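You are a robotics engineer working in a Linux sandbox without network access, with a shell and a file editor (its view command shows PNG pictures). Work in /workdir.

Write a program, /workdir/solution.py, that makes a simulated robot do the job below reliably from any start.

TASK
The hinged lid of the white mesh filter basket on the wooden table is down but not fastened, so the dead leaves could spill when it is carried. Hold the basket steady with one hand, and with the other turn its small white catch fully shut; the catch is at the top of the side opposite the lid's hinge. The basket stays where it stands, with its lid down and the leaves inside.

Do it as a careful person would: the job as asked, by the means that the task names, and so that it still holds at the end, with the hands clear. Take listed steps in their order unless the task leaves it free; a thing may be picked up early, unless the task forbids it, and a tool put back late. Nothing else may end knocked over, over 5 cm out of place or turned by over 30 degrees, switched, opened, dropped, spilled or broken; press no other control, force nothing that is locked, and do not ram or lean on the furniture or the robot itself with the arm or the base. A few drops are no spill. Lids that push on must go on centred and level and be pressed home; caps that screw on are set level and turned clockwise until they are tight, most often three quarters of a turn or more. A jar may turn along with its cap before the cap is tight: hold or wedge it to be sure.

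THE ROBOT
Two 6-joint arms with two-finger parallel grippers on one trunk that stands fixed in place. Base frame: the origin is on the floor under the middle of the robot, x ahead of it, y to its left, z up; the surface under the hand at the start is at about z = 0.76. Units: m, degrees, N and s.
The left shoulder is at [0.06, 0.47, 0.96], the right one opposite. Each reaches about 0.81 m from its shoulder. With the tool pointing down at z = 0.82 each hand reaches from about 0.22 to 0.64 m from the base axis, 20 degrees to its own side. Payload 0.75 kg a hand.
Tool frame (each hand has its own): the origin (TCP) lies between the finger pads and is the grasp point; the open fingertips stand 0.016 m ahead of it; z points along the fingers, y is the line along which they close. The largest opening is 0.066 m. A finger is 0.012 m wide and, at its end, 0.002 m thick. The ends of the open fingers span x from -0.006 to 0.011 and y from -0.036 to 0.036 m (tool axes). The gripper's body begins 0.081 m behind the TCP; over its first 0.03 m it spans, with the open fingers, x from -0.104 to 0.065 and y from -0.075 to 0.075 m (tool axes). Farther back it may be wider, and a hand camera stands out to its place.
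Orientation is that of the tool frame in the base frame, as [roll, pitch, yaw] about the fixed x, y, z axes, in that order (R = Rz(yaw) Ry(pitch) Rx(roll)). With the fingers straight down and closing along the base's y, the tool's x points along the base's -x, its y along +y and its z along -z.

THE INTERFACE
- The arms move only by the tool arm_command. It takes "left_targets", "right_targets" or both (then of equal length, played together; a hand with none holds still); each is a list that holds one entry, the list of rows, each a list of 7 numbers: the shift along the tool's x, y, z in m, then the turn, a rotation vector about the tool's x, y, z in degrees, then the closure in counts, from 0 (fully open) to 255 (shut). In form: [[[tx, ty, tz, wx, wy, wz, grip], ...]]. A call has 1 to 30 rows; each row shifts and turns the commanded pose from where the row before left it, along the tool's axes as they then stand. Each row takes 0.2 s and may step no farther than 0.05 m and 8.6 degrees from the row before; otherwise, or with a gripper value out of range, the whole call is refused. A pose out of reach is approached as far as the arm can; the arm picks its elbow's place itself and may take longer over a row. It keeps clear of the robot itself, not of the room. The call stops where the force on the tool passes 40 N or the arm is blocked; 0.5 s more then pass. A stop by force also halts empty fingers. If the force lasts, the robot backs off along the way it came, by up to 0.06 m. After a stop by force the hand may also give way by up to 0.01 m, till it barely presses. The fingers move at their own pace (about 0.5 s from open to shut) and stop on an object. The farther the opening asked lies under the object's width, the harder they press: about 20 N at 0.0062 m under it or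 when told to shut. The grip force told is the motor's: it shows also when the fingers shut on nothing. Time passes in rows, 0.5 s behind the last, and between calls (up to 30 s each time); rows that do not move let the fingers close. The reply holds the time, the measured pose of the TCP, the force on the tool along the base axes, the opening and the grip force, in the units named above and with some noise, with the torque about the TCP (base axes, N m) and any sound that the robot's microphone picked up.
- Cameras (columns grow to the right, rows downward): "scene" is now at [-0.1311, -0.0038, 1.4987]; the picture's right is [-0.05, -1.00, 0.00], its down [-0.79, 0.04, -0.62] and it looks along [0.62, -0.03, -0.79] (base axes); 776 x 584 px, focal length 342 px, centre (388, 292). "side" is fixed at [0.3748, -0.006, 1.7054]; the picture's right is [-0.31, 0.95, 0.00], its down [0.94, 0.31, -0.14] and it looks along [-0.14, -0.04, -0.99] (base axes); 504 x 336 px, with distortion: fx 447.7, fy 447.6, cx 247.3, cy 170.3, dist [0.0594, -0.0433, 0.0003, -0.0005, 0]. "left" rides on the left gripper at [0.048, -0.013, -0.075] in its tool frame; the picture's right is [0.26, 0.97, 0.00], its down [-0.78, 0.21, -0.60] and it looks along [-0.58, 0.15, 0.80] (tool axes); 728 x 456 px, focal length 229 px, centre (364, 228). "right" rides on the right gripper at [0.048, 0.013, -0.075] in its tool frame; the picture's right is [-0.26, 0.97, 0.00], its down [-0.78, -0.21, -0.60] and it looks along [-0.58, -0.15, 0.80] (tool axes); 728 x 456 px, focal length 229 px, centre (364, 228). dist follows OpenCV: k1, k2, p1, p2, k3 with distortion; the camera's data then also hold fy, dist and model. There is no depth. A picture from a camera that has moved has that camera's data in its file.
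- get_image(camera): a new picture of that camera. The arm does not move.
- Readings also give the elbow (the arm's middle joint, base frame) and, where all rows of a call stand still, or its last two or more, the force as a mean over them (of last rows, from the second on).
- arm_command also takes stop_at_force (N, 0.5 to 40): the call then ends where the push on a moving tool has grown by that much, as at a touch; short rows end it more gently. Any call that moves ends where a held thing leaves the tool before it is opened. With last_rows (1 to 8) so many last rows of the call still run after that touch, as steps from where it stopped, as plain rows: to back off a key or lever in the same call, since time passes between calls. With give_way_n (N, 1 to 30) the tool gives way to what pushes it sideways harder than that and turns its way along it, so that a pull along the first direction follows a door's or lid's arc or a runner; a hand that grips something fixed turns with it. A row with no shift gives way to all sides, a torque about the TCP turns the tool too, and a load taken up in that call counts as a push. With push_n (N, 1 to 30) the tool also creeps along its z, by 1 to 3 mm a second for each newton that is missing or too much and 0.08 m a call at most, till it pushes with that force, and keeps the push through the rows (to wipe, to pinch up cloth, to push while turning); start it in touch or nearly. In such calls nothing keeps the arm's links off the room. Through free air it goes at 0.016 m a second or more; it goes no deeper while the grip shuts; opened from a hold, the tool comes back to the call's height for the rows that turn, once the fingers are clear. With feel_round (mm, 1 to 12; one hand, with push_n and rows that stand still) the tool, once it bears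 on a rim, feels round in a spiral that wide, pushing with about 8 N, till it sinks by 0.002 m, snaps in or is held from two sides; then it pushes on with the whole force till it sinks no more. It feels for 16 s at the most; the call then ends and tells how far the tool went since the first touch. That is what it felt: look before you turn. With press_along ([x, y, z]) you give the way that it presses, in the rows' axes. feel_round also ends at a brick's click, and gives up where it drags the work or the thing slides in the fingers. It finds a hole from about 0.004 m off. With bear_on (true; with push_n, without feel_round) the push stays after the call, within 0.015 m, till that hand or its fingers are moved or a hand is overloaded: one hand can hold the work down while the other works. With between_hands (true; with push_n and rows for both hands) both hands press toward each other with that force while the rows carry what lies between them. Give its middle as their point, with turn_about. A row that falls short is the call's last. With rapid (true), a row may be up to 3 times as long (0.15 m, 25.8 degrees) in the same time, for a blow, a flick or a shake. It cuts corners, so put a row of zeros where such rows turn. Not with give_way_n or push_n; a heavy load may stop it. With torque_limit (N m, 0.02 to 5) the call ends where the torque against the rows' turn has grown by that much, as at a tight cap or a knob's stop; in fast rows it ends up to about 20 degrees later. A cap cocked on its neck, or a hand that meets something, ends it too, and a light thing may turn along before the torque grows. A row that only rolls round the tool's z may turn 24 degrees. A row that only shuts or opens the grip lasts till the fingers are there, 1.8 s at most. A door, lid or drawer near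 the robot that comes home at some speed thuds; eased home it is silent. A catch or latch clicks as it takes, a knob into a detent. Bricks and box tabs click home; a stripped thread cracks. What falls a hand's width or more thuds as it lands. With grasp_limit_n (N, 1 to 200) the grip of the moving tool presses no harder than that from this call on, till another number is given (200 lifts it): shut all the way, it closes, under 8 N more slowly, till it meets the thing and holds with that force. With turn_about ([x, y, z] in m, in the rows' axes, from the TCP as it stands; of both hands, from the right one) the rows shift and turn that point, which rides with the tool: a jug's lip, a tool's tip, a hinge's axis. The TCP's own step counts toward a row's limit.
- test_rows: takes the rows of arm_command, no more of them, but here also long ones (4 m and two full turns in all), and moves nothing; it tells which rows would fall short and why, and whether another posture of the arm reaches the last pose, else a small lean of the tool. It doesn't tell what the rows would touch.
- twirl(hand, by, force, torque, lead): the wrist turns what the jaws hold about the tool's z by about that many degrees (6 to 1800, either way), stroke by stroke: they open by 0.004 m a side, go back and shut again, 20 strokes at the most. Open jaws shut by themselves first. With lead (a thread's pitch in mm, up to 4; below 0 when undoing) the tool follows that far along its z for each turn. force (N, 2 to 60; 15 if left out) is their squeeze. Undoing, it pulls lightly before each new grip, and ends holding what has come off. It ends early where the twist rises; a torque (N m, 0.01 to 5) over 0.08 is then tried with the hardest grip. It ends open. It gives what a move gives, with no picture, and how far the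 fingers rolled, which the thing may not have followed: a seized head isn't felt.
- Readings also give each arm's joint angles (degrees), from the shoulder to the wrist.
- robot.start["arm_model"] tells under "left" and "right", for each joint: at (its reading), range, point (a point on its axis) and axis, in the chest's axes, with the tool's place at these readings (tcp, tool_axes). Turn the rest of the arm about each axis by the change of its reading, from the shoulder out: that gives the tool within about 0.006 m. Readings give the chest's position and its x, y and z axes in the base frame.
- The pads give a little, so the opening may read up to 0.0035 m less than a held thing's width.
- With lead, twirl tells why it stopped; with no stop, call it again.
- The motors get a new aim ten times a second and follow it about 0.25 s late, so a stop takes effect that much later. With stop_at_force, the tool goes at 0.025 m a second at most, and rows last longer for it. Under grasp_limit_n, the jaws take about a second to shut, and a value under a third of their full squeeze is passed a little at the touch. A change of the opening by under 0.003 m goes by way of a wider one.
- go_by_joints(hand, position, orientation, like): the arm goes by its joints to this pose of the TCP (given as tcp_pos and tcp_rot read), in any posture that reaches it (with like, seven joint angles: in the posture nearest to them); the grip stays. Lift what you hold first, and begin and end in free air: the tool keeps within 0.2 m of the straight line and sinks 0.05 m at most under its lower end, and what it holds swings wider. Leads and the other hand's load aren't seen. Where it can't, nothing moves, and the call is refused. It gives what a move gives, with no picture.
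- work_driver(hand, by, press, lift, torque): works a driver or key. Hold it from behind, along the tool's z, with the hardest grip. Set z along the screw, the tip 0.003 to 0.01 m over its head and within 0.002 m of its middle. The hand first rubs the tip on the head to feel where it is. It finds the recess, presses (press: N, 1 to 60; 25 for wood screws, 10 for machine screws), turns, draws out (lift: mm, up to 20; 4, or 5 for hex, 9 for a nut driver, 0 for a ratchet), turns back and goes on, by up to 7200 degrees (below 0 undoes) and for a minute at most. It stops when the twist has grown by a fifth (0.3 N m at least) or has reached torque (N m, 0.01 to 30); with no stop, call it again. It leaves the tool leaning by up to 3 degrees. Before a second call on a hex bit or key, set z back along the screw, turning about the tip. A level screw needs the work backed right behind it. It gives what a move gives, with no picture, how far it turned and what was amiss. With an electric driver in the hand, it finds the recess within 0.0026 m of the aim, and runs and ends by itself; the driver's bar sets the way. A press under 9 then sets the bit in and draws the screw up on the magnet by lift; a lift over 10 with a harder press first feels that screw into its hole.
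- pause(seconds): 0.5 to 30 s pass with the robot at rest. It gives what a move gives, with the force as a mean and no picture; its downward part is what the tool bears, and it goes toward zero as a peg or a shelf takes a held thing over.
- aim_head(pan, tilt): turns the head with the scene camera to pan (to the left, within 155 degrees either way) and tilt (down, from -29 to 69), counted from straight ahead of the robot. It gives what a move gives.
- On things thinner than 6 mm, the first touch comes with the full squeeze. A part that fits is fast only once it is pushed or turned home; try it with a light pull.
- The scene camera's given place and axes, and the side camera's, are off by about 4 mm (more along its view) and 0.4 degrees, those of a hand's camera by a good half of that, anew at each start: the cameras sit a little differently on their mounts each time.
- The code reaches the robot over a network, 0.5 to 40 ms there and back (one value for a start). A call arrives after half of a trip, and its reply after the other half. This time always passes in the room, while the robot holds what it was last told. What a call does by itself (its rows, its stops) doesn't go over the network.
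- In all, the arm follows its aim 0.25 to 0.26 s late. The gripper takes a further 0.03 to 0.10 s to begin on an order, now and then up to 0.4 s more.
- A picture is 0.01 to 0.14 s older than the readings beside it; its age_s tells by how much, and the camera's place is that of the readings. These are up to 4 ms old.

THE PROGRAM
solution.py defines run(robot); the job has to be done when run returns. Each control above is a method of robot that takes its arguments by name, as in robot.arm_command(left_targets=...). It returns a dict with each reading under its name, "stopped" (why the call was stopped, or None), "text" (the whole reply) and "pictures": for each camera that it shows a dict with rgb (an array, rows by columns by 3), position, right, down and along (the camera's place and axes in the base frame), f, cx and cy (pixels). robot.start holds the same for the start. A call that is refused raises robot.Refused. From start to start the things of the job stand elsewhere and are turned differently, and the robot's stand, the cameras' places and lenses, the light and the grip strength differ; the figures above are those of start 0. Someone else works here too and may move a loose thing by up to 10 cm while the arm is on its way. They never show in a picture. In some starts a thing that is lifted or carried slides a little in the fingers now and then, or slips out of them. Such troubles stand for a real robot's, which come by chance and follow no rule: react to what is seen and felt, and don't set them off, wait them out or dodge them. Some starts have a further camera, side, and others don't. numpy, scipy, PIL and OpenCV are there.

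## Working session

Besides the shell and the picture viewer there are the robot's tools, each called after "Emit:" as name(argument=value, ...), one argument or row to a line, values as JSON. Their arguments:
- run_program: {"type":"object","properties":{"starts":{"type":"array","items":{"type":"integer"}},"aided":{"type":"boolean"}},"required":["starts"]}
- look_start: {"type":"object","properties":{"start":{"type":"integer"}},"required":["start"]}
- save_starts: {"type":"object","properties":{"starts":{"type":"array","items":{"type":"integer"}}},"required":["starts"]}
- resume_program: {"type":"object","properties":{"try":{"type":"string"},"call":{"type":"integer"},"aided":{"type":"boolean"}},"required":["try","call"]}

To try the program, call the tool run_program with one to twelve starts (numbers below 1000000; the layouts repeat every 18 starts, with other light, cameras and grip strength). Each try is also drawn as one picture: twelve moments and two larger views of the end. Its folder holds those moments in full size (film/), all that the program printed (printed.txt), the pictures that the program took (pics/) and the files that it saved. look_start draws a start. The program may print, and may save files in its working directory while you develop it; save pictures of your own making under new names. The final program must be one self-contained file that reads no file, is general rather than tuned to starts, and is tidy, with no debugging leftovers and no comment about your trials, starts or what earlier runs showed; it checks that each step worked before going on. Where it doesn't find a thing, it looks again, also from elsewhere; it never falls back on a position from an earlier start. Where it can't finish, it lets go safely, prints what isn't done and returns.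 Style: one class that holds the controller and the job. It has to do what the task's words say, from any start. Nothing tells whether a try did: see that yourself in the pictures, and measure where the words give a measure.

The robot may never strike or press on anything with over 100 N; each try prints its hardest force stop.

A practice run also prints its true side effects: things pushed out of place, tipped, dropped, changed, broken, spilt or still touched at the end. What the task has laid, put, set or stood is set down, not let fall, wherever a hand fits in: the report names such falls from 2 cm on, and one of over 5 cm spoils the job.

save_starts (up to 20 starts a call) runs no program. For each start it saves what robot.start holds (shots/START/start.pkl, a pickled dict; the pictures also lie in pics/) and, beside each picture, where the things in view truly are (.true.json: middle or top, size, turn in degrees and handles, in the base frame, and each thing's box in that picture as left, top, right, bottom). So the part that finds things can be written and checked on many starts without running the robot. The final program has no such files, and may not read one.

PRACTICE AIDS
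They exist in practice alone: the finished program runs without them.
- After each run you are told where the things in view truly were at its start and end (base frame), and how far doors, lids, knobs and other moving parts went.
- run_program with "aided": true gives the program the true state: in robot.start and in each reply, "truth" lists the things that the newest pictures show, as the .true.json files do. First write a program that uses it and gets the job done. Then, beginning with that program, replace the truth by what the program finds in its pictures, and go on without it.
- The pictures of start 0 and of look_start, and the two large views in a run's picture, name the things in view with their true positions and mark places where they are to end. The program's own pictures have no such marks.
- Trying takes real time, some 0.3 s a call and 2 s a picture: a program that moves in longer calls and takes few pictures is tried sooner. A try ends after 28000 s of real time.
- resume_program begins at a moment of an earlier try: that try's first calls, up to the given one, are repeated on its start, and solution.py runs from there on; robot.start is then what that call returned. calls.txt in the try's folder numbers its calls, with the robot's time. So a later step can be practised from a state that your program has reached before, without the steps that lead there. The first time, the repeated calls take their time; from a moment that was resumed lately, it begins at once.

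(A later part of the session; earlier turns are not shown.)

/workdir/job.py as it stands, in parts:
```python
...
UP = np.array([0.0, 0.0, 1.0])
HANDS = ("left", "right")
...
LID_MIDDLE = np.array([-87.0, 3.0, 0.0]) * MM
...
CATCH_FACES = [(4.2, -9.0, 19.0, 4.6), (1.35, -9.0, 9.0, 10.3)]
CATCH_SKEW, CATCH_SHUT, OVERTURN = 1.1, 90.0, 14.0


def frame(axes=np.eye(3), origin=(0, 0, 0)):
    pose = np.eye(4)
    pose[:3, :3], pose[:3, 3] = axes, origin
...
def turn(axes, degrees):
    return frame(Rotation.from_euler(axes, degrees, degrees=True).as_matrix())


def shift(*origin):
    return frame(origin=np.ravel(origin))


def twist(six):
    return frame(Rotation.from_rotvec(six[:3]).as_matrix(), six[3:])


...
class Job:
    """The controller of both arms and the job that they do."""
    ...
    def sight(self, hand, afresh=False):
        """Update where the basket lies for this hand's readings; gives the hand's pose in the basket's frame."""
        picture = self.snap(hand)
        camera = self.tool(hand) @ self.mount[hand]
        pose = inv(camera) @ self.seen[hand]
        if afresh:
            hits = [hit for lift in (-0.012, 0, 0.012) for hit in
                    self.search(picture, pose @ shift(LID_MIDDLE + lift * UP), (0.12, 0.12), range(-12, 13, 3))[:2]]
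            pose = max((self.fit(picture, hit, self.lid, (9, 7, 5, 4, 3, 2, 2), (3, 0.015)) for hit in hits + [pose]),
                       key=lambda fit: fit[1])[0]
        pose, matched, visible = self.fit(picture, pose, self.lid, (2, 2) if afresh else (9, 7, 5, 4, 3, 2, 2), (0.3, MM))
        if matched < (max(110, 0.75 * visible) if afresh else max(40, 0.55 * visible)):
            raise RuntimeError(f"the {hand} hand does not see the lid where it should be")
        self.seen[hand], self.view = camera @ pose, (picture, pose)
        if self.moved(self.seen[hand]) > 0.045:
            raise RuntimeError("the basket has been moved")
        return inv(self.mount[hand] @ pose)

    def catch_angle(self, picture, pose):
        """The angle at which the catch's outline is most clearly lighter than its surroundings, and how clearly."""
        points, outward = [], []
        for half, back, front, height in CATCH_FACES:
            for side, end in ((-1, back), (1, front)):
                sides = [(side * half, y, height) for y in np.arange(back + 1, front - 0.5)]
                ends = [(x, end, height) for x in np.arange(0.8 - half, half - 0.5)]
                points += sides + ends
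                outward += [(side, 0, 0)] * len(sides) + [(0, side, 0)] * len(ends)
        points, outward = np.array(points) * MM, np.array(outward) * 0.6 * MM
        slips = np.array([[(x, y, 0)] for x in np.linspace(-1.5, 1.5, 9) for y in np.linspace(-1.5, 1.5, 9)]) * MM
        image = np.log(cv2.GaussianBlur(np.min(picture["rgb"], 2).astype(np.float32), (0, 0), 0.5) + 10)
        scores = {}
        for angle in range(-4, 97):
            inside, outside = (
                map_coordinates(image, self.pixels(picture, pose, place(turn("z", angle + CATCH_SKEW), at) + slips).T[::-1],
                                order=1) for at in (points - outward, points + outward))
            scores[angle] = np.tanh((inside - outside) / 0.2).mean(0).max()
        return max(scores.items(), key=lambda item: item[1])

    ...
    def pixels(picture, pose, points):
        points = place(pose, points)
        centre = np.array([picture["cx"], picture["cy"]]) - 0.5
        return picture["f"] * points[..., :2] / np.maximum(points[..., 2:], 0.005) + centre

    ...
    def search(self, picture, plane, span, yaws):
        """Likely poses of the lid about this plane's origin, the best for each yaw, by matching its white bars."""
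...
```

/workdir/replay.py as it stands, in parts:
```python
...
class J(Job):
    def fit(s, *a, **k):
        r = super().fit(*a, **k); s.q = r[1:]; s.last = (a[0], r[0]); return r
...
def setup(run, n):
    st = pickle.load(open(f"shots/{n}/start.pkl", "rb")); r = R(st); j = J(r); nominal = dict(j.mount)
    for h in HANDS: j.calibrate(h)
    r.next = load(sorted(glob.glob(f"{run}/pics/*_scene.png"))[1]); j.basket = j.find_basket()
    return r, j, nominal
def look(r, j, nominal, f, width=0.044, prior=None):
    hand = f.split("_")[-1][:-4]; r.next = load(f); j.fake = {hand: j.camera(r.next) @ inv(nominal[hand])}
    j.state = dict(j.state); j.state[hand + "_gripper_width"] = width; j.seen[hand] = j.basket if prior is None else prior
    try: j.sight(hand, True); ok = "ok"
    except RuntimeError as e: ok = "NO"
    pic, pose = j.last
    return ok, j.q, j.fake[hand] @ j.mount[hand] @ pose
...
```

Emit:
save_starts(
  starts=[1800,1801,1802,1803,1804,1805,1806,1807,1808,1809,1810,1811,1812,1813,1814,1815,1817,3613,3615,9008],
)

```text
shots/1800: start.pkl, pics/000_scene.true.json, pics/000_right.true.json, pics/000_left.true.json, pics/000_side.true.json
shots/1801: start.pkl, pics/000_scene.true.json, pics/000_right.true.json, pics/000_left.true.json, pics/000_side.true.json
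shots/1802: start.pkl, pics/000_scene.true.json, pics/000_right.true.json, pics/000_left.true.json, pics/000_side.true.json
shots/1803: start.pkl, pics/000_scene.true.json, pics/000_right.true.json, pics/000_left.true.json, pics/000_side.true.json
shots/1804: start.pkl, pics/000_scene.true.json, pics/000_right.true.json, pics/000_left.true.json, pics/000_side.true.json
shots/1805: start.pkl, pics/000_scene.true.json, pics/000_right.true.json, pics/000_left.true.json, pics/000_side.true.json
shots/1806: start.pkl, pics/000_scene.true.json, pics/000_right.true.json, pics/000_left.true.json, pics/000_side.true.json
shots/1807: start.pkl, pics/000_scene.true.json, pics/000_right.true.json, pics/000_left.true.json, pics/000_side.true.json
shots/1808: start.pkl, pics/000_scene.true.json, pics/000_right.true.json, pics/000_left.true.json, pics/000_side.true.json
shots/1809: start.pkl, pics/000_scene.true.json, pics/000_right.true.json, pics/000_left.true.json, pics/000_side.true.json
shots/1810: start.pkl, pics/000_scene.true.json, pics/000_right.true.json, pics/000_left.true.json, pics/000_side.true.json
shots/1811: start.pkl, pics/000_scene.true.json, pics/000_right.true.json, pics/000_left.true.json, pics/000_side.true.json
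shots/1812: start.pkl, pics/000_scene.true.json, pics/000_right.true.json, pics/000_left.true.json, pics/000_side.true.json
shots/1813: start.pkl, pics/000_scene.true.json, pics/000_right.true.json, pics/000_left.true.json, pics/000_side.true.json
shots/1814: start.pkl, pics/000_scene.true.json, pics/000_right.true.json, pics/000_left.true.json, pics/000_side.true.json
shots/1815: start.pkl, pics/000_scene.true.json, pics/000_right.true.json, pics/000_left.true.json, pics/000_side.true.json
shots/1817: start.pkl, pics/000_scene.true.json, pics/000_right.true.json, pics/000_left.true.json, pics/000_side.true.json
shots/3613: start.pkl, pics/000_scene.true.json, pics/000_right.true.json, pics/000_left.true.json, pics/000_side.true.json
shots/3615: start.pkl, pics/000_scene.true.json, pics/000_right.true.json, pics/000_left.true.json, pics/000_side.true.json
shots/9008: start.pkl, pics/000_scene.true.json, pics/000_right.true.json, pics/000_left.true.json, pics/000_side.true.json
```

```bash
cd /workdir && cp job.py job_v2.py && python - <<'EOF'
s = open("job.py").read()
old = s[s.index("        if afresh:\n            hits ="):s.index("        pose, matched, visible = self.fit(picture, pose, self.lid, (2, 2)")]
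s = s.replace(old, "        if afresh:\n            pose = self.locate(picture, pose)\n")
s = s.replace('''    def catch_angle(self, picture, pose):''', '''    def locate(self, picture, guess):
        """The lid's pose near a guess. The arm's readings are some degrees off, so the lid may seem tilted."""
        fits = [self.fit(picture, guess, self.lid, (9, 7, 5, 4, 3, 2, 2), (3, 0.015))]
        for tilt in ((0, 0), (0, 5), (0, -5), (5, 0), (-5, 0)):
            for lift in (-0.012, 0, 0.012):
                plane = guess @ shift(LID_MIDDLE + lift * UP) @ turn("xy", tilt)
                fits += [self.fit(picture, hit, self.lid, (9, 7, 5, 4, 3, 2, 2), (3, 0.015))
                         for hit in self.search(picture, plane, (0.12, 0.12), range(-12, 13, 3))[:2]]
            pose, matched, visible = max(fits, key=lambda fit: fit[1])
            if matched > max(110, 0.85 * visible):
                break
        return pose

    def catch_angle(self, picture, pose):''')
open("job.py", "w").write(s)
EOF
cat > replay2.py <<'EOF'
import sys, time, glob, os
import job_v2, job
from replay import *
import replay
part = int(sys.argv[1]); rng = np.random.default_rng(part)
class Old(J):
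    sight = job_v2.Job.sight
runs = [d for d in sorted(glob.glob("runs/03[013]_start*")) if os.path.exists("shots/%s/start.pkl" % d.split("start")[1])][part::2]
tot = np.zeros(3, int)
for run in runs:
    n = int(run.split("start")[1]); r, j, nominal = setup(run, n)
    for hand in HANDS:
        fs = sorted(glob.glob(f"{run}/pics/*_{hand}.png"))[1:]
        for f in fs[:5 if n == 7216 and hand == "right" else 1]:
            res = []; ref = None
            for k in range(4):
                prior = j.basket @ twist(np.r_[np.radians(rng.normal(0, 1.0, 3)), rng.normal(0, 0.004, 3)]) if k else j.basket
                j.__class__ = Old; a = look(r, j, nominal, f, prior=prior)
                j.__class__ = J; t = time.process_time(); b = look(r, j, nominal, f, prior=prior); t = time.process_time() - t
                ref = b[2] if ref is None else ref
                res.append((a[0], b[0], b[1][0] / b[1][1], norm(b[2][:3, 3] - ref[:3, 3]) * 1000, t)); tot += (1, a[0] == "ok", b[0] == "ok")
            bad = any(x[0] != "ok" or x[1] != "ok" or x[2] < 0.88 or x[3] > 1.5 for x in res)
            if bad: print(n, f[-13:], " ".join("%s/%s %.2f %.1fmm %.1fs;" % x for x in res), flush=True)
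print("looks, old ok, new ok:", tot)
EOF
export OMP_NUM_THREADS=1; (python replay2.py 0 > r0.txt 2>&1 &) ; timeout 560 python replay2.py 1 > r1.txt 2>&1; sleep 10; cat r0.txt r1.txt
```

```text
1816 016_right.png ok/ok 0.98 0.0mm 0.6s; NO/ok 0.98 0.0mm 1.4s; NO/ok 0.98 0.0mm 1.3s; ok/ok 0.98 0.0mm 0.8s;
7216 016_right.png NO/ok 0.97 0.0mm 1.6s; ok/ok 0.97 0.0mm 0.8s; ok/ok 0.97 0.0mm 0.7s; NO/ok 0.97 0.0mm 1.4s;
7216 031_right.png NO/ok 0.98 0.0mm 1.3s; ok/ok 0.98 0.0mm 0.8s; ok/ok 0.98 0.0mm 0.8s; ok/ok 0.98 0.0mm 0.7s;
5416 016_right.png ok/ok 0.97 0.0mm 0.7s; ok/ok 0.97 0.0mm 0.6s; NO/ok 0.97 0.0mm 1.4s; NO/ok 0.97 0.0mm 1.3s;
looks, old ok, new ok: [96 94 96]
```

```bash
cd /workdir && while pgrep -f replay2.py >/dev/null; do sleep 5; done; cat r0.txt; echo --; cat r1.txt
```

```text
1816 016_right.png ok/ok 0.98 0.0mm 0.6s; NO/ok 0.98 0.0mm 1.4s; NO/ok 0.98 0.0mm 1.3s; ok/ok 0.98 0.0mm 0.8s;
7216 016_right.png NO/ok 0.97 0.0mm 1.6s; ok/ok 0.97 0.0mm 0.8s; ok/ok 0.97 0.0mm 0.7s; NO/ok 0.97 0.0mm 1.4s;
7216 031_right.png NO/ok 0.98 0.0mm 1.3s; ok/ok 0.98 0.0mm 0.8s; ok/ok 0.98 0.0mm 0.8s; ok/ok 0.98 0.0mm 0.7s;
7216 046_right.png ok/ok 0.97 0.0mm 0.7s; NO/ok 0.97 0.0mm 1.2s; NO/ok 0.97 0.1mm 1.2s; ok/ok 0.97 0.0mm 0.7s;
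7216 061_right.png NO/ok 0.98 0.0mm 1.3s; ok/ok 0.98 0.0mm 0.7s; ok/ok 0.98 0.0mm 0.7s; ok/ok 0.98 0.0mm 0.7s;
7216 075_right.png ok/ok 0.96 0.0mm 0.6s; NO/ok 0.97 0.0mm 1.3s; ok/ok 0.96 0.0mm 0.7s; NO/ok 0.97 0.0mm 1.3s;
looks, old ok, new ok: [112 102 112]
--
5416 016_right.png ok/ok 0.97 0.0mm 0.7s; ok/ok 0.97 0.0mm 0.6s; NO/ok 0.97 0.0mm 1.4s; NO/ok 0.97 0.0mm 1.3s;
looks, old ok, new ok: [96 94 96]
```

```bash
cd /workdir && python - <<'EOF'
s = open("job.py").read()
s = s.replace("(9, 7, 5, 4, 3, 2, 2)", "NARROWING")
s = s.replace("CATCH_SKEW, CATCH_SHUT, OVERTURN = 1.1, 90.0, 14.0\n", "CATCH_SKEW, CATCH_SHUT, OVERTURN = 1.1, 90.0, 14.0\n\n# How far from the lid's outline a hand's camera seeks its edges in each round of a fit, in pixels.\nNARROWING = (9, 7, 5, 4, 3, 2, 2)\n")
open("job.py", "w").write(s)
EOF
cp job.py solution.py && diff job_v2.py solution.py; python -c "import solution"; python -m pyflakes solution.py 2>/dev/null; grep -n -E "open\(|truth|pickle|import " solution.py
```

```text
64a65,67
> # How far from the lid's outline a hand's camera seeks its edges in each round of a fit, in pixels.
> NARROWING = (9, 7, 5, 4, 3, 2, 2)
> 
474,478c477,478
<             hits = [hit for lift in (-0.012, 0, 0.012) for hit in
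<                     self.search(picture, pose @ shift(LID_MIDDLE + lift * UP), (0.12, 0.12), range(-12, 13, 3))[:2]]
<             pose = max((self.fit(picture, hit, self.lid, (9, 7, 5, 4, 3, 2, 2), (3, 0.015)) for hit in hits + [pose]),
<                        key=lambda fit: fit[1])[0]
<         pose, matched, visible = self.fit(picture, pose, self.lid, (2, 2) if afresh else (9, 7, 5, 4, 3, 2, 2), (0.3, MM))
---
>             pose = self.locate(picture, pose)
>         pose, matched, visible = self.fit(picture, pose, self.lid, (2, 2) if afresh else NARROWING, (0.3, MM))
484a485,497
> 
>     def locate(self, picture, guess):
>         """The lid's pose near a guess. The arm's readings are some degrees off, so the lid may seem tilted."""
>         fits = [self.fit(picture, guess, self.lid, NARROWING, (3, 0.015))]
>         for tilt in ((0, 0), (0, 5), (0, -5), (5, 0), (-5, 0)):
>             for lift in (-0.012, 0, 0.012):
>                 plane = guess @ shift(LID_MIDDLE + lift * UP) @ turn("xy", tilt)
>                 fits += [self.fit(picture, hit, self.lid, NARROWING, (3, 0.015))
>                          for hit in self.search(picture, plane, (0.12, 0.12), range(-12, 13, 3))[:2]]
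>             pose, matched, visible = max(fits, key=lambda fit: fit[1])
>             if matched > max(110, 0.85 * visible):
>                 break
>         return pose
6:import cv2
7:import numpy as np
8:from numpy.linalg import inv, norm
9:from scipy.ndimage import map_coordinates
10:from scipy.spatial.distance import cdist
11:from scipy.spatial.transform import Rotation
```

Emit:
run_program(
  starts=[18000,18001,18002,18003,18004,18005,18006,18007,18008],
)

```text
start 18000: the program ran to its end; ended at 118 s after 87 calls; force stops 0; side effects: none; picture: runs/036_start18000/film.png
truly, at the start (base frame, m): filter basket middle [0.363, -0.034, 0.839], turned 82.0 degrees; filter basket catch middle [0.366, 0.051, 0.921], turned to 0.0 degrees (shut 90.0, open 0.0); filter basket lid middle [0.361, -0.035, 0.91], turned to -0.0 degrees (shut 0.0, open 120.0); dead leaf middle [0.324, -0.063, 0.771], turned 122.0 degrees; dead leaf middle [0.312, 0.002, 0.771], turned 32.0 degrees; dead leaf middle [0.389, -0.062, 0.771], turned 72.0 degrees; dead leaf middle [0.424, -0.07, 0.771], turned 102.0 degrees; dead leaf middle [0.401, 0.002, 0.771], turned 94.0 degrees; dead leaf middle [0.435, -0.003, 0.771], turned 67.0 degrees
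truly, at the end (base frame, m): filter basket middle [0.362, -0.034, 0.839], turned 82.0 degrees; filter basket catch middle [0.368, 0.048, 0.921], turned to 90.0 degrees (shut 90.0, open 0.0); spray bottle trigger middle [0.403, 0.586, 0.985], turned to -0.0 degrees (shut 0.0, open 20.0); filter basket lid middle [0.36, -0.035, 0.91], turned to -0.0 degrees (shut 0.0, open 120.0); large o-ring middle [0.36, 0.43, 0.762], turned 90.0 degrees; dead leaf middle [0.323, -0.062, 0.771], turned 122.0 degrees; small o-ring middle [0.42, 0.51, 0.762], turned 90.0 degrees; spray bottle middle [0.39, 0.62, 0.895], turned 110.0 degrees; control box middle [0.59, 0.45, 0.843], turned 90.0 degrees; rear right guide roller middle [0.587, -0.367, 0.788], turned to -0.0 degrees (shut 0.0, open 360.0); right hood latch middle [0.7, -0.436, 1.106], turned to 0.0 degrees (shut 90.0, open 0.0); power switch middle [0.649, 0.372, 0.841], turned to -14.0 degrees (shut -14.0, open 14.0); dead leaf middle [0.312, 0.003, 0.771], turned 31.0 degrees; cleaner hood middle [0.66, -0.545, 0.998], turned to 80.0 degrees (shut 0.0, open 100.0); dead leaf middle [0.401, 0.002, 0.771], turned 94.0 degrees; rear right wheel middle [0.672, -0.366, 0.835], turned to -0.0 degrees (shut 0.0, open 360.0)
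truly, parts that move: filter basket catch turns from 90 (shut) to 0 (open) degrees: 0 at the start, 0 to 90 on the way, 90 at the end; filter basket lid turns from 0 (shut) to 120 (open) degrees: -0 at the start, -0 to -0 on the way, -0 at the end; power switch turns from -14 (shut) to 14 (open) degrees: -14 at the start, -14 to -14 on the way, -14 at the end; test dial turns from -50 (shut) to 50 (open) degrees: 0 at the start, 0 to 0 on the way, 0 at the end; rear right guide roller turns from 0 (shut) to 360 (open) degrees: -0 at the start, -0 to -0 on the way, -0 at the end; right hood latch turns from 90 (shut) to 0 (open) degrees: 0 at the start, 0 to 0 on the way, 0 at the end; cleaner hood turns from 0 (shut) to 100 (open) degrees: 80 at the start, 80 to 80 on the way, 80 at the end; spray bottle trigger turns from 0 (shut) to 20 (open) degrees: -0 at the start, -0 to -0 on the way, -0 at the end
The catch is shut and the basket stands 1 mm from where it was found.

start 18001: the program ran to its end; ended at 165 s after 119 calls; force stops 0; side effects: none; picture: runs/036_start18001/film.png
truly, at the start (base frame, m): filter basket middle [0.382, 0.118, 0.839], turned -55.0 degrees; filter basket catch middle [0.438, 0.054, 0.921], turned to 0.0 degrees (shut 90.0, open 0.0); filter basket lid middle [0.383, 0.12, 0.91], turned to -0.0 degrees (shut 0.0, open 120.0); dead leaf middle [0.351, 0.045, 0.771], turned -70.0 degrees; dead leaf middle [0.378, 0.065, 0.771], turned -43.0 degrees; dead leaf middle [0.313, 0.102, 0.771], turned -35.0 degrees; dead leaf middle [0.343, 0.12, 0.771], turned -65.0 degrees; dead leaf middle [0.39, 0.166, 0.771], turned -15.0 degrees; dead leaf middle [0.443, 0.126, 0.771], turned -105.0 degrees; spray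 bottle trigger middle [0.403, 0.636, 0.985], turned to -0.0 degrees (shut 0.0, open 20.0); large o-ring middle [0.36, 0.48, 0.762], turned 90.0 degrees; power switch middle [0.649, 0.422, 0.841], turned to -14.0 degrees (shut -14.0, open 14.0); control box middle [0.59, 0.5, 0.843], turned 90.0 degrees; rear right guide roller middle [0.587, -0.317, 0.788], turned to -0.0 degrees (shut 0.0, open 360.0); test dial middle [0.656, 0.498, 0.843], turned to 0.0 degrees (shut -50.0, open 50.0); small o-ring middle [0.42, 0.56, 0.762], turned 90.0 degrees
truly, at the end (base frame, m): filter basket middle [0.384, 0.116, 0.839], turned -56.0 degrees; filter basket catch middle [0.435, 0.052, 0.921], turned to 90.0 degrees (shut 90.0, open 0.0); filter basket lid middle [0.385, 0.119, 0.91], turned to -0.0 degrees (shut 0.0, open 120.0); dead leaf middle [0.394, 0.164, 0.771], turned -16.0 degrees; spray bottle trigger middle [0.403, 0.636, 0.985], turned to -0.0 degrees (shut 0.0, open 20.0); dead leaf middle [0.346, 0.119, 0.771], turned -66.0 degrees; large o-ring middle [0.36, 0.48, 0.762], turned 90.0 degrees; dead leaf middle [0.315, 0.102, 0.771], turned -36.0 degrees; dead leaf middle [0.446, 0.124, 0.771], turned -105.0 degrees; dead leaf middle [0.38, 0.064, 0.771], turned -44.0 degrees; rear right guide roller middle [0.587, -0.317, 0.788], turned to -0.0 degrees (shut 0.0, open 360.0); dead leaf middle [0.353, 0.044, 0.771], turned -71.0 degrees; right hood latch middle [0.7, -0.386, 1.106], turned to 0.0 degrees (shut 90.0, open 0.0); cleaner hood middle [0.66, -0.495, 0.998], turned to 80.0 degrees (shut 0.0, open 100.0); small o-ring middle [0.42, 0.56, 0.762], turned 90.0 degrees; control box middle [0.59, 0.5, 0.843], turned 90.0 degrees
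truly, parts that move: filter basket catch turns from 90 (shut) to 0 (open) degrees: 0 at the start, 0 to 90 on the way, 90 at the end; filter basket lid turns from 0 (shut) to 120 (open) degrees: -0 at the start, -0 to -0 on the way, -0 at the end; spray bottle trigger turns from 0 (shut) to 20 (open) degrees: -0 at the start, -0 to -0 on the way, -0 at the end; power switch turns from -14 (shut) to 14 (open) degrees: -14 at the start, -14 to -14 on the way, -14 at the end; rear right guide roller turns from 0 (shut) to 360 (open) degrees: -0 at the start, -0 to -0 on the way, -0 at the end; test dial turns from -50 (shut) to 50 (open) degrees: 0 at the start, 0 to 0 on the way, 0 at the end; right hood latch turns from 90 (shut) to 0 (open) degrees: 0 at the start, 0 to 0 on the way, 0 at the end; cleaner hood turns from 0 (shut) to 100 (open) degrees: 80 at the start, 80 to 80 on the way, 80 at the end
The catch is shut and the basket stands 4 mm from where it was found.

start 18002: the program ran to its end; ended at 121 s after 83 calls; force stops 0; side effects: none; picture: runs/036_start18002/film.png
truly, at the start (base frame, m): filter basket middle [0.435, -0.088, 0.839], turned 38.0 degrees; filter basket catch middle [0.496, -0.029, 0.921], turned to 0.0 degrees (shut 90.0, open 0.0); filter basket lid middle [0.433, -0.087, 0.91], turned to -0.0 degrees (shut 0.0, open 120.0); dead leaf middle [0.424, -0.027, 0.771], turned -12.0 degrees; dead leaf middle [0.488, -0.089, 0.771], turned 50.0 degrees; dead leaf middle [0.435, -0.127, 0.771], turned 28.0 degrees; dead leaf middle [0.509, -0.116, 0.771], turned 23.0 degrees; dead leaf middle [0.454, -0.156, 0.771], turned 58.0 degrees; right hood latch middle [0.7, -0.386, 1.106], turned to 0.0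 degrees (shut 90.0, open 0.0)
truly, at the end (base frame, m): filter basket middle [0.437, -0.088, 0.839], turned 39.0 degrees; filter basket catch middle [0.497, -0.032, 0.921], turned to 88.5 degrees (shut 90.0, open 0.0); filter basket lid middle [0.435, -0.087, 0.91], turned to -0.0 degrees (shut 0.0, open 120.0); dead leaf middle [0.457, -0.156, 0.771], turned 59.0 degrees; large o-ring middle [0.36, 0.48, 0.762], turned 90.0 degrees; spray bottle trigger middle [0.402, 0.636, 0.985], turned to -0.0 degrees (shut 0.0, open 20.0); dead leaf middle [0.437, -0.127, 0.771], turned 29.0 degrees; rear right guide roller middle [0.587, -0.317, 0.788], turned to -0.0 degrees (shut 0.0, open 360.0); right hood latch middle [0.7, -0.386, 1.106], turned to 0.0 degrees (shut 90.0, open 0.0); dead leaf middle [0.511, -0.114, 0.771], turned 24.0 degrees; cleaner hood middle [0.66, -0.495, 0.998], turned to 80.0 degrees (shut 0.0, open 100.0); dead leaf middle [0.49, -0.088, 0.771], turned 51.0 degrees; dead leaf middle [0.425, -0.027, 0.771], turned -11.0 degrees; small o-ring middle [0.42, 0.56, 0.762], turned 90.0 degrees; control box middle [0.59, 0.5, 0.843], turned 90.0 degrees; rear right wheel middle [0.672, -0.315, 0.835], turned to -0.0 degrees (shut 0.0, open 360.0)
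truly, parts that move: filter basket catch turns from 90 (shut) to 0 (open) degrees: 0 at the start, 0 to 90 on the way, 88.5 at the end; filter basket lid turns from 0 (shut) to 120 (open) degrees: -0 at the start, -0 to -0 on the way, -0 at the end; right hood latch turns from 90 (shut) to 0 (open) degrees: 0 at the start, 0 to 0 on the way, 0 at the end; power switch turns from -14 (shut) to 14 (open) degrees: -14 at the start, -14 to -14 on the way, -14 at the end; rear right guide roller turns from 0 (shut) to 360 (open) degrees: -0 at the start, -0 to -0 on the way, -0 at the end; cleaner hood turns from 0 (shut) to 100 (open) degrees: 80 at the start, 80 to 80 on the way, 80 at the end; rear right wheel turns from 0 (shut) to 360 (open) degrees: -0 at the start, -0 to -0 on the way, -0 at the end; spray bottle trigger turns from 0 (shut) to 20 (open) degrees: -0 at the start, -0 to -0 on the way, -0 at the end
The catch is shut and the basket stands 2 mm from where it was found.

start 18003: the program ran to its end; ended at 101 s after 72 calls; force stops 0; side effects: none; picture: runs/036_start18003/film.png
truly, at the start (base frame, m): filter basket middle [0.425, -0.065, 0.839], turned 127.0 degrees; filter basket catch middle [0.368, -0.002, 0.921], turned to 0.0 degrees (shut 90.0, open 0.0); filter basket lid middle [0.424, -0.067, 0.91], turned to -0.0 degrees (shut 0.0, open 120.0); dead leaf middle [0.364, -0.075, 0.771], turned 77.0 degrees; dead leaf middle [0.418, -0.113, 0.771], turned 167.0 degrees; dead leaf middle [0.464, -0.066, 0.771], turned 117.0 degrees; dead leaf middle [0.427, -0.012, 0.771], turned 139.0 degrees; dead leaf middle [0.455, 0.008, 0.771], turned 112.0 degrees; dead leaf middle [0.494, -0.047, 0.771], turned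 147.0 degrees; large o-ring middle [0.36, 0.43, 0.762], turned 90.0 degrees; rear right guide roller middle [0.587, -0.367, 0.788], turned to -0.0 degrees (shut 0.0, open 360.0); power switch middle [0.649, 0.372, 0.841], turned to -14.0 degrees (shut -14.0, open 14.0); control box middle [0.59, 0.45, 0.843], turned 90.0 degrees; spray bottle trigger middle [0.403, 0.586, 0.985], turned to -0.0 degrees (shut 0.0, open 20.0)
truly, at the end (base frame, m): filter basket middle [0.424, -0.066, 0.839], turned 127.0 degrees; filter basket catch middle [0.371, -0.004, 0.921], turned to 90.0 degrees (shut 90.0, open 0.0); filter basket lid middle [0.423, -0.068, 0.91], turned to -0.0 degrees (shut 0.0, open 120.0); spray bottle trigger middle [0.403, 0.586, 0.985], turned to -0.0 degrees (shut 0.0, open 20.0); large o-ring middle [0.36, 0.43, 0.762], turned 90.0 degrees; dead leaf middle [0.417, -0.114, 0.771], turned 167.0 degrees; small o-ring middle [0.42, 0.51, 0.762], turned 90.0 degrees; spray bottle middle [0.39, 0.62, 0.895], turned 110.0 degrees; control box middle [0.59, 0.45, 0.843], turned 90.0 degrees; rear right guide roller middle [0.587, -0.367, 0.788], turned to -0.0 degrees (shut 0.0, open 360.0); dead leaf middle [0.463, -0.067, 0.771], turned 117.0 degrees; right hood latch middle [0.7, -0.436, 1.106], turned to 0.0 degrees (shut 90.0, open 0.0); power switch middle [0.649, 0.372, 0.841], turned to -14.0 degrees (shut -14.0, open 14.0); dead leaf middle [0.426, -0.013, 0.771], turned 139.0 degrees; dead leaf middle [0.493, -0.049, 0.771], turned 147.0 degrees; cleaner hood middle [0.66, -0.545, 0.998], turned to 80.0 degrees (shut 0.0, open 100.0)
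truly, parts that move: filter basket catch turns from 90 (shut) to 0 (open) degrees: 0 at the start, 0 to 90 on the way, 90 at the end; filter basket lid turns from 0 (shut) to 120 (open) degrees: -0 at the start, -0 to -0 on the way, -0 at the end; rear right guide roller turns from 0 (shut) to 360 (open) degrees: -0 at the start, -0 to -0 on the way, -0 at the end; power switch turns from -14 (shut) to 14 (open) degrees: -14 at the start, -14 to -14 on the way, -14 at the end; spray bottle trigger turns from 0 (shut) to 20 (open) degrees: -0 at the start, -0 to -0 on the way, -0 at the end; right hood latch turns from 90 (shut) to 0 (open) degrees: 0 at the start, 0 to 0 on the way, 0 at the end; cleaner hood turns from 0 (shut) to 100 (open) degrees: 80 at the start, 80 to 80 on the way, 80 at the end; rear right wheel turns from 0 (shut) to 360 (open) degrees: -0 at the start, -0 to -0 on the way, -0 at the end
The catch is shut and the basket stands 3 mm from where it was found.

start 18004: the program ran to its end; ended at 102 s after 69 calls; force stops 0; side effects: none; picture: runs/036_start18004/film.png
truly, at the start (base frame, m): filter basket middle [0.491, -0.04, 0.839], turned 150.0 degrees; filter basket catch middle [0.414, -0.005, 0.921], turned to 0.0 degrees (shut 90.0, open 0.0); filter basket lid middle [0.491, -0.042, 0.91], turned to -0.0 degrees (shut 0.0, open 120.0); dead leaf middle [0.49, 0.039, 0.771], turned 135.0 degrees; dead leaf middle [0.503, -0.087, 0.771], turned -170.0 degrees; dead leaf middle [0.527, -0.026, 0.771], turned 140.0 degrees; dead leaf middle [0.547, 0.003, 0.771], turned 170.0 degrees; large o-ring middle [0.36, 0.43, 0.762], turned 90.0 degrees; rear right guide roller middle [0.587, -0.367, 0.788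], turned to -0.0 degrees (shut 0.0, open 360.0); power switch middle [0.649, 0.372, 0.841], turned to -14.0 degrees (shut -14.0, open 14.0)
truly, at the end (base frame, m): filter basket middle [0.491, -0.042, 0.839], turned 149.0 degrees; filter basket catch middle [0.418, -0.006, 0.921], turned to 90.0 degrees (shut 90.0, open 0.0); spray bottle trigger middle [0.403, 0.586, 0.985], turned to -0.0 degrees (shut 0.0, open 20.0); large o-ring middle [0.36, 0.43, 0.762], turned 90.0 degrees; filter basket lid middle [0.491, -0.045, 0.91], turned to -0.0 degrees (shut 0.0, open 120.0); small o-ring middle [0.42, 0.51, 0.762], turned 90.0 degrees; spray bottle middle [0.39, 0.62, 0.895], turned 110.0 degrees; control box middle [0.59, 0.45, 0.843], turned 90.0 degrees; rear right guide roller middle [0.587, -0.367, 0.788], turned to -0.0 degrees (shut 0.0, open 360.0); dead leaf middle [0.502, -0.09, 0.771], turned -171.0 degrees; right hood latch middle [0.7, -0.436, 1.106], turned to 0.0 degrees (shut 90.0, open 0.0); power switch middle [0.649, 0.372, 0.841], turned to -14.0 degrees (shut -14.0, open 14.0); cleaner hood middle [0.66, -0.545, 0.998], turned to 80.0 degrees (shut 0.0, open 100.0); dead leaf middle [0.49, 0.036, 0.771], turned 135.0 degrees; rear right wheel middle [0.672, -0.366, 0.835], turned to -0.0 degrees (shut 0.0, open 360.0); test dial middle [0.656, 0.448, 0.843], turned to 0.0 degrees (shut -50.0, open 50.0)
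truly, parts that move: filter basket catch turns from 90 (shut) to 0 (open) degrees: 0 at the start, 0 to 90 on the way, 90 at the end; filter basket lid turns from 0 (shut) to 120 (open) degrees: -0 at the start, -0 to -0 on the way, -0 at the end; rear right guide roller turns from 0 (shut) to 360 (open) degrees: -0 at the start, -0 to -0 on the way, -0 at the end; power switch turns from -14 (shut) to 14 (open) degrees: -14 at the start, -14 to -14 on the way, -14 at the end; right hood latch turns from 90 (shut) to 0 (open) degrees: 0 at the start, 0 to 0 on the way, 0 at the end; cleaner hood turns from 0 (shut) to 100 (open) degrees: 80 at the start, 80 to 80 on the way, 80 at the end; rear right wheel turns from 0 (shut) to 360 (open) degrees: -0 at the start, -0 to -0 on the way, -0 at the end; spray bottle trigger turns from 0 (shut) to 20 (open) degrees: -0 at the start, -0 to -0 on the way, -0 at the end
The catch is shut and the basket stands 3 mm from where it was found.

start 18005: the program ran to its end; ended at 79 s after 56 calls; force stops 0; side effects: none; picture: runs/036_start18005/film.png
truly, at the start (base frame, m): filter basket middle [0.403, -0.012, 0.839], turned -136.0 degrees; filter basket catch middle [0.348, -0.077, 0.921], turned to 0.0 degrees (shut 90.0, open 0.0); filter basket lid middle [0.405, -0.013, 0.91], turned to -0.0 degrees (shut 0.0, open 120.0); dead leaf middle [0.42, -0.072, 0.771], turned 174.0 degrees; dead leaf middle [0.351, -0.016, 0.771], turned -124.0 degrees; dead leaf middle [0.327, 0.008, 0.771], turned -151.0 degrees; dead leaf middle [0.452, -0.014, 0.771], turned -96.0 degrees; dead leaf middle [0.4, 0.026, 0.771], turned -146.0 degrees; dead leaf middle [0.378, 0.054, 0.771], turned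 -116.0 degrees; rear right guide roller middle [0.587, -0.317, 0.788], turned to -0.0 degrees (shut 0.0, open 360.0); rear right wheel middle [0.672, -0.316, 0.835], turned to -0.0 degrees (shut 0.0, open 360.0)
truly, at the end (base frame, m): filter basket middle [0.403, -0.012, 0.839], turned -136.0 degrees; filter basket catch middle [0.348, -0.072, 0.921], turned to 89.8 degrees (shut 90.0, open 0.0); filter basket lid middle [0.406, -0.012, 0.91], turned to -0.0 degrees (shut 0.0, open 120.0); large o-ring middle [0.36, 0.48, 0.762], turned 90.0 degrees; dead leaf middle [0.378, 0.054, 0.771], turned -116.0 degrees; dead leaf middle [0.421, -0.071, 0.771], turned 174.0 degrees; rear right guide roller middle [0.587, -0.317, 0.788], turned to -0.0 degrees (shut 0.0, open 360.0); right hood latch middle [0.7, -0.386, 1.106], turned to 0.0 degrees (shut 90.0, open 0.0); dead leaf middle [0.351, -0.016, 0.771], turned -124.0 degrees; dead leaf middle [0.4, 0.027, 0.771], turned -146.0 degrees; cleaner hood middle [0.66, -0.495, 0.998], turned to 80.0 degrees (shut 0.0, open 100.0); dead leaf middle [0.327, 0.008, 0.771], turned -151.0 degrees; small o-ring middle [0.42, 0.56, 0.762], turned 90.0 degrees; control box middle [0.59, 0.5, 0.843], turned 90.0 degrees; power switch middle [0.649, 0.422, 0.841], turned to -14.0 degrees (shut -14.0, open 14.0); rear right wheel middle [0.672, -0.316, 0.835], turned to -0.0 degrees (shut 0.0, open 360.0)
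truly, parts that move: filter basket catch turns from 90 (shut) to 0 (open) degrees: 0 at the start, 0 to 90 on the way, 89.8 at the end; filter basket lid turns from 0 (shut) to 120 (open) degrees: -0 at the start, -0 to -0 on the way, -0 at the end; rear right guide roller turns from 0 (shut) to 360 (open) degrees: -0 at the start, -0 to -0 on the way, -0 at the end; rear right wheel turns from 0 (shut) to 360 (open) degrees: -0 at the start, -0 to -0 on the way, -0 at the end; power switch turns from -14 (shut) to 14 (open) degrees: -14 at the start, -14 to -14 on the way, -14 at the end; right hood latch turns from 90 (shut) to 0 (open) degrees: 0 at the start, 0 to 0 on the way, 0 at the end; cleaner hood turns from 0 (shut) to 100 (open) degrees: 80 at the start, 80 to 80 on the way, 80 at the end
The catch is shut and the basket stands 1 mm from where it was found.

start 18006: the program ran to its end; ended at 132 s after 88 calls; force stops 0; side effects: none; picture: runs/036_start18006/film.png
truly, at the start (base frame, m): filter basket middle [0.492, -0.025, 0.839], turned 161.0 degrees; filter basket catch middle [0.409, -0.006, 0.921], turned to 0.0 degrees (shut 90.0, open 0.0); filter basket lid middle [0.493, -0.027, 0.91], turned to -0.0 degrees (shut 0.0, open 120.0); dead leaf middle [0.476, 0.052, 0.771], turned 146.0 degrees; dead leaf middle [0.464, 0.02, 0.771], turned 173.0 degrees; dead leaf middle [0.447, -0.067, 0.771], turned 111.0 degrees; dead leaf middle [0.539, 0.027, 0.771], turned -179.0 degrees; dead leaf middle [0.525, -0.005, 0.771], turned 151.0 degrees; dead leaf middle [0.513, -0.069, 0.771], turned -159.0 degrees; rear right guide roller middle [0.587, -0.217, 0.788], turned to -0.0 degrees (shut 0.0, open 360.0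); rear right wheel middle [0.672, -0.216, 0.835], turned to -0.0 degrees (shut 0.0, open 360.0); right hood latch middle [0.7, -0.286, 1.106], turned to 0.0 degrees (shut 90.0, open 0.0); cleaner hood middle [0.66, -0.395, 0.998], turned to 80.0 degrees (shut 0.0, open 100.0)
truly, at the end (base frame, m): filter basket middle [0.492, -0.026, 0.839], turned 161.0 degrees; filter basket catch middle [0.413, -0.005, 0.921], turned to 88.5 degrees (shut 90.0, open 0.0); filter basket lid middle [0.493, -0.028, 0.91], turned to -0.0 degrees (shut 0.0, open 120.0); cleaner hood middle [0.66, -0.395, 0.998], turned to 80.0 degrees (shut 0.0, open 100.0); right hood latch middle [0.7, -0.286, 1.106], turned to 0.0 degrees (shut 90.0, open 0.0); dead leaf middle [0.447, -0.068, 0.771], turned 111.0 degrees; rear right guide roller middle [0.587, -0.217, 0.788], turned to -0.0 degrees (shut 0.0, open 360.0); large o-ring middle [0.36, 0.58, 0.762], turned 90.0 degrees; dead leaf middle [0.477, 0.051, 0.771], turned 145.0 degrees; dead leaf middle [0.514, -0.07, 0.771], turned -159.0 degrees; dead leaf middle [0.465, 0.019, 0.771], turned 173.0 degrees; rear right wheel middle [0.672, -0.216, 0.835], turned to -0.0 degrees (shut 0.0, open 360.0)
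truly, parts that move: filter basket catch turns from 90 (shut) to 0 (open) degrees: 0 at the start, 0 to 90 on the way, 88.5 at the end; filter basket lid turns from 0 (shut) to 120 (open) degrees: -0 at the start, -0 to -0 on the way, -0 at the end; rear right guide roller turns from 0 (shut) to 360 (open) degrees: -0 at the start, -0 to -0 on the way, -0 at the end; rear right wheel turns from 0 (shut) to 360 (open) degrees: -0 at the start, -0 to -0 on the way, -0 at the end; right hood latch turns from 90 (shut) to 0 (open) degrees: 0 at the start, 0 to 0 on the way, 0 at the end; cleaner hood turns from 0 (shut) to 100 (open) degrees: 80 at the start, 80 to 80 on the way, 80 at the end; front right wheel turns from 0 (shut) to 360 (open) degrees: -0 at the start, -0 to -0 on the way, -0 at the end; left hood latch turns from 90 (shut) to 0 (open) degrees: 0 at the start, 0 to 0 on the way, 0 at the end
The catch is shut and the basket stands 1 mm from where it was found.

start 18007: the program ran to its end; ended at 123 s after 88 calls; force stops 0; side effects: none; picture: runs/036_start18007/film.png
truly, at the start (base frame, m): filter basket middle [0.489, 0.044, 0.839], turned -117.0 degrees; filter basket catch middle [0.459, -0.035, 0.921], turned to 0.0 degrees (shut 90.0, open 0.0); filter basket lid middle [0.491, 0.045, 0.91], turned to -0.0 degrees (shut 0.0, open 120.0); dead leaf middle [0.443, 0.098, 0.771], turned -96.0 degrees; dead leaf middle [0.411, 0.038, 0.771], turned -132.0 degrees; dead leaf middle [0.473, 0.08, 0.771], turned -126.0 degrees; dead leaf middle [0.441, 0.023, 0.771], turned -104.0 degrees; dead leaf middle [0.535, 0.059, 0.771], turned -77.0 degrees; dead leaf middle [0.525, -0.006, 0.771], turned -167.0 degrees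; large o-ring middle [0.36, 0.48, 0.762], turned 90.0 degrees
truly, at the end (base frame, m): filter basket middle [0.488, 0.045, 0.839], turned -116.0 degrees; filter basket catch middle [0.458, -0.031, 0.921], turned to 90.0 degrees (shut 90.0, open 0.0); filter basket lid middle [0.491, 0.045, 0.91], turned to -0.0 degrees (shut 0.0, open 120.0); spray bottle trigger middle [0.403, 0.636, 0.985], turned to -0.0 degrees (shut 0.0, open 20.0); large o-ring middle [0.36, 0.48, 0.762], turned 90.0 degrees; dead leaf middle [0.442, 0.098, 0.771], turned -96.0 degrees; rear right guide roller middle [0.587, -0.317, 0.788], turned to -0.0 degrees (shut 0.0, open 360.0); dead leaf middle [0.472, 0.08, 0.771], turned -126.0 degrees; right hood latch middle [0.7, -0.386, 1.106], turned to 0.0 degrees (shut 90.0, open 0.0); dead leaf middle [0.41, 0.038, 0.771], turned -131.0 degrees; cleaner hood middle [0.66, -0.495, 0.998], turned to 80.0 degrees (shut 0.0, open 100.0); small o-ring middle [0.42, 0.56, 0.762], turned 90.0 degrees; control box middle [0.59, 0.5, 0.843], turned 90.0 degrees; dead leaf middle [0.441, 0.023, 0.771], turned -104.0 degrees; power switch middle [0.649, 0.422, 0.841], turned to -14.0 degrees (shut -14.0, open 14.0); rear right wheel middle [0.672, -0.316, 0.835], turned to -0.0 degrees (shut 0.0, open 360.0)
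truly, parts that move: filter basket catch turns from 90 (shut) to 0 (open) degrees: 0 at the start, 0 to 90 on the way, 90 at the end; filter basket lid turns from 0 (shut) to 120 (open) degrees: -0 at the start, -0 to -0 on the way, -0 at the end; spray bottle trigger turns from 0 (shut) to 20 (open) degrees: -0 at the start, -0 to -0 on the way, -0 at the end; power switch turns from -14 (shut) to 14 (open) degrees: -14 at the start, -14 to -14 on the way, -14 at the end; rear right guide roller turns from 0 (shut) to 360 (open) degrees: -0 at the start, -0 to -0 on the way, -0 at the end; right hood latch turns from 90 (shut) to 0 (open) degrees: 0 at the start, 0 to 0 on the way, 0 at the end; cleaner hood turns from 0 (shut) to 100 (open) degrees: 80 at the start, 80 to 80 on the way, 80 at the end; rear right wheel turns from 0 (shut) to 360 (open) degrees: -0 at the start, -0 to -0 on the way, -0 at the end
The catch is shut and the basket stands 1 mm from where it was found.

start 18008: the program ran to its end; ended at 138 s after 96 calls; force stops 0; side effects: none; picture: runs/036_start18008/film.png
truly, at the start (base frame, m): filter basket middle [0.485, 0.045, 0.839], turned -58.0 degrees; filter basket catch middle [0.537, -0.022, 0.921], turned to 0.0 degrees (shut 90.0, open 0.0); filter basket lid middle [0.486, 0.047, 0.91], turned to -0.0 degrees (shut 0.0, open 120.0); dead leaf middle [0.415, 0.034, 0.771], turned -38.0 degrees; dead leaf middle [0.447, 0.05, 0.771], turned -68.0 degrees; dead leaf middle [0.449, -0.025, 0.771], turned -73.0 degrees; dead leaf middle [0.497, 0.093, 0.771], turned -18.0 degrees; dead leaf middle [0.478, -0.007, 0.771], turned -46.0 degrees; dead leaf middle [0.547, 0.05, 0.771], turned -108.0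 degrees
truly, at the end (base frame, m): filter basket middle [0.486, 0.049, 0.839], turned -56.0 degrees; filter basket catch middle [0.535, -0.016, 0.921], turned to 90.0 degrees (shut 90.0, open 0.0); filter basket lid middle [0.487, 0.051, 0.91], turned to -0.0 degrees (shut 0.0, open 120.0); spray bottle trigger middle [0.403, 0.636, 0.985], turned to -0.0 degrees (shut 0.0, open 20.0); large o-ring middle [0.36, 0.48, 0.762], turned 90.0 degrees; rear right guide roller middle [0.587, -0.317, 0.788], turned to -0.0 degrees (shut 0.0, open 360.0); right hood latch middle [0.7, -0.386, 1.106], turned to 0.0 degrees (shut 90.0, open 0.0); cleaner hood middle [0.66, -0.495, 0.998], turned to 80.0 degrees (shut 0.0, open 100.0); dead leaf middle [0.496, 0.096, 0.771], turned -17.0 degrees; dead leaf middle [0.447, 0.052, 0.771], turned -66.0 degrees; dead leaf middle [0.416, 0.035, 0.771], turned -36.0 degrees; small o-ring middle [0.42, 0.56, 0.762], turned 90.0 degrees; control box middle [0.59, 0.5, 0.843], turned 90.0 degrees; dead leaf middle [0.452, -0.022, 0.771], turned -72.0 degrees; power switch middle [0.649, 0.422, 0.841], turned to -14.0 degrees (shut -14.0, open 14.0); rear right wheel middle [0.672, -0.316, 0.835], turned to -0.0 degrees (shut 0.0, open 360.0)
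truly, parts that move: filter basket catch turns from 90 (shut) to 0 (open) degrees: 0 at the start, 0 to 90 on the way, 90 at the end; filter basket lid turns from 0 (shut) to 120 (open) degrees: -0 at the start, -0 to -0 on the way, -0 at the end; power switch turns from -14 (shut) to 14 (open) degrees: -14 at the start, -14 to -14 on the way, -14 at the end; rear right guide roller turns from 0 (shut) to 360 (open) degrees: -0 at the start, -0 to -0 on the way, -0 at the end; right hood latch turns from 90 (shut) to 0 (open) degrees: 0 at the start, 0 to 0 on the way, 0 at the end; cleaner hood turns from 0 (shut) to 100 (open) degrees: 80 at the start, 80 to 80 on the way, 80 at the end; rear right wheel turns from 0 (shut) to 360 (open) degrees: -0 at the start, -0 to -0 on the way, -0 at the end; spray bottle trigger turns from 0 (shut) to 20 (open) degrees: -0 at the start, -0 to -0 on the way, -0 at the end
The catch is shut and the basket stands 4 mm from where it was found.
```

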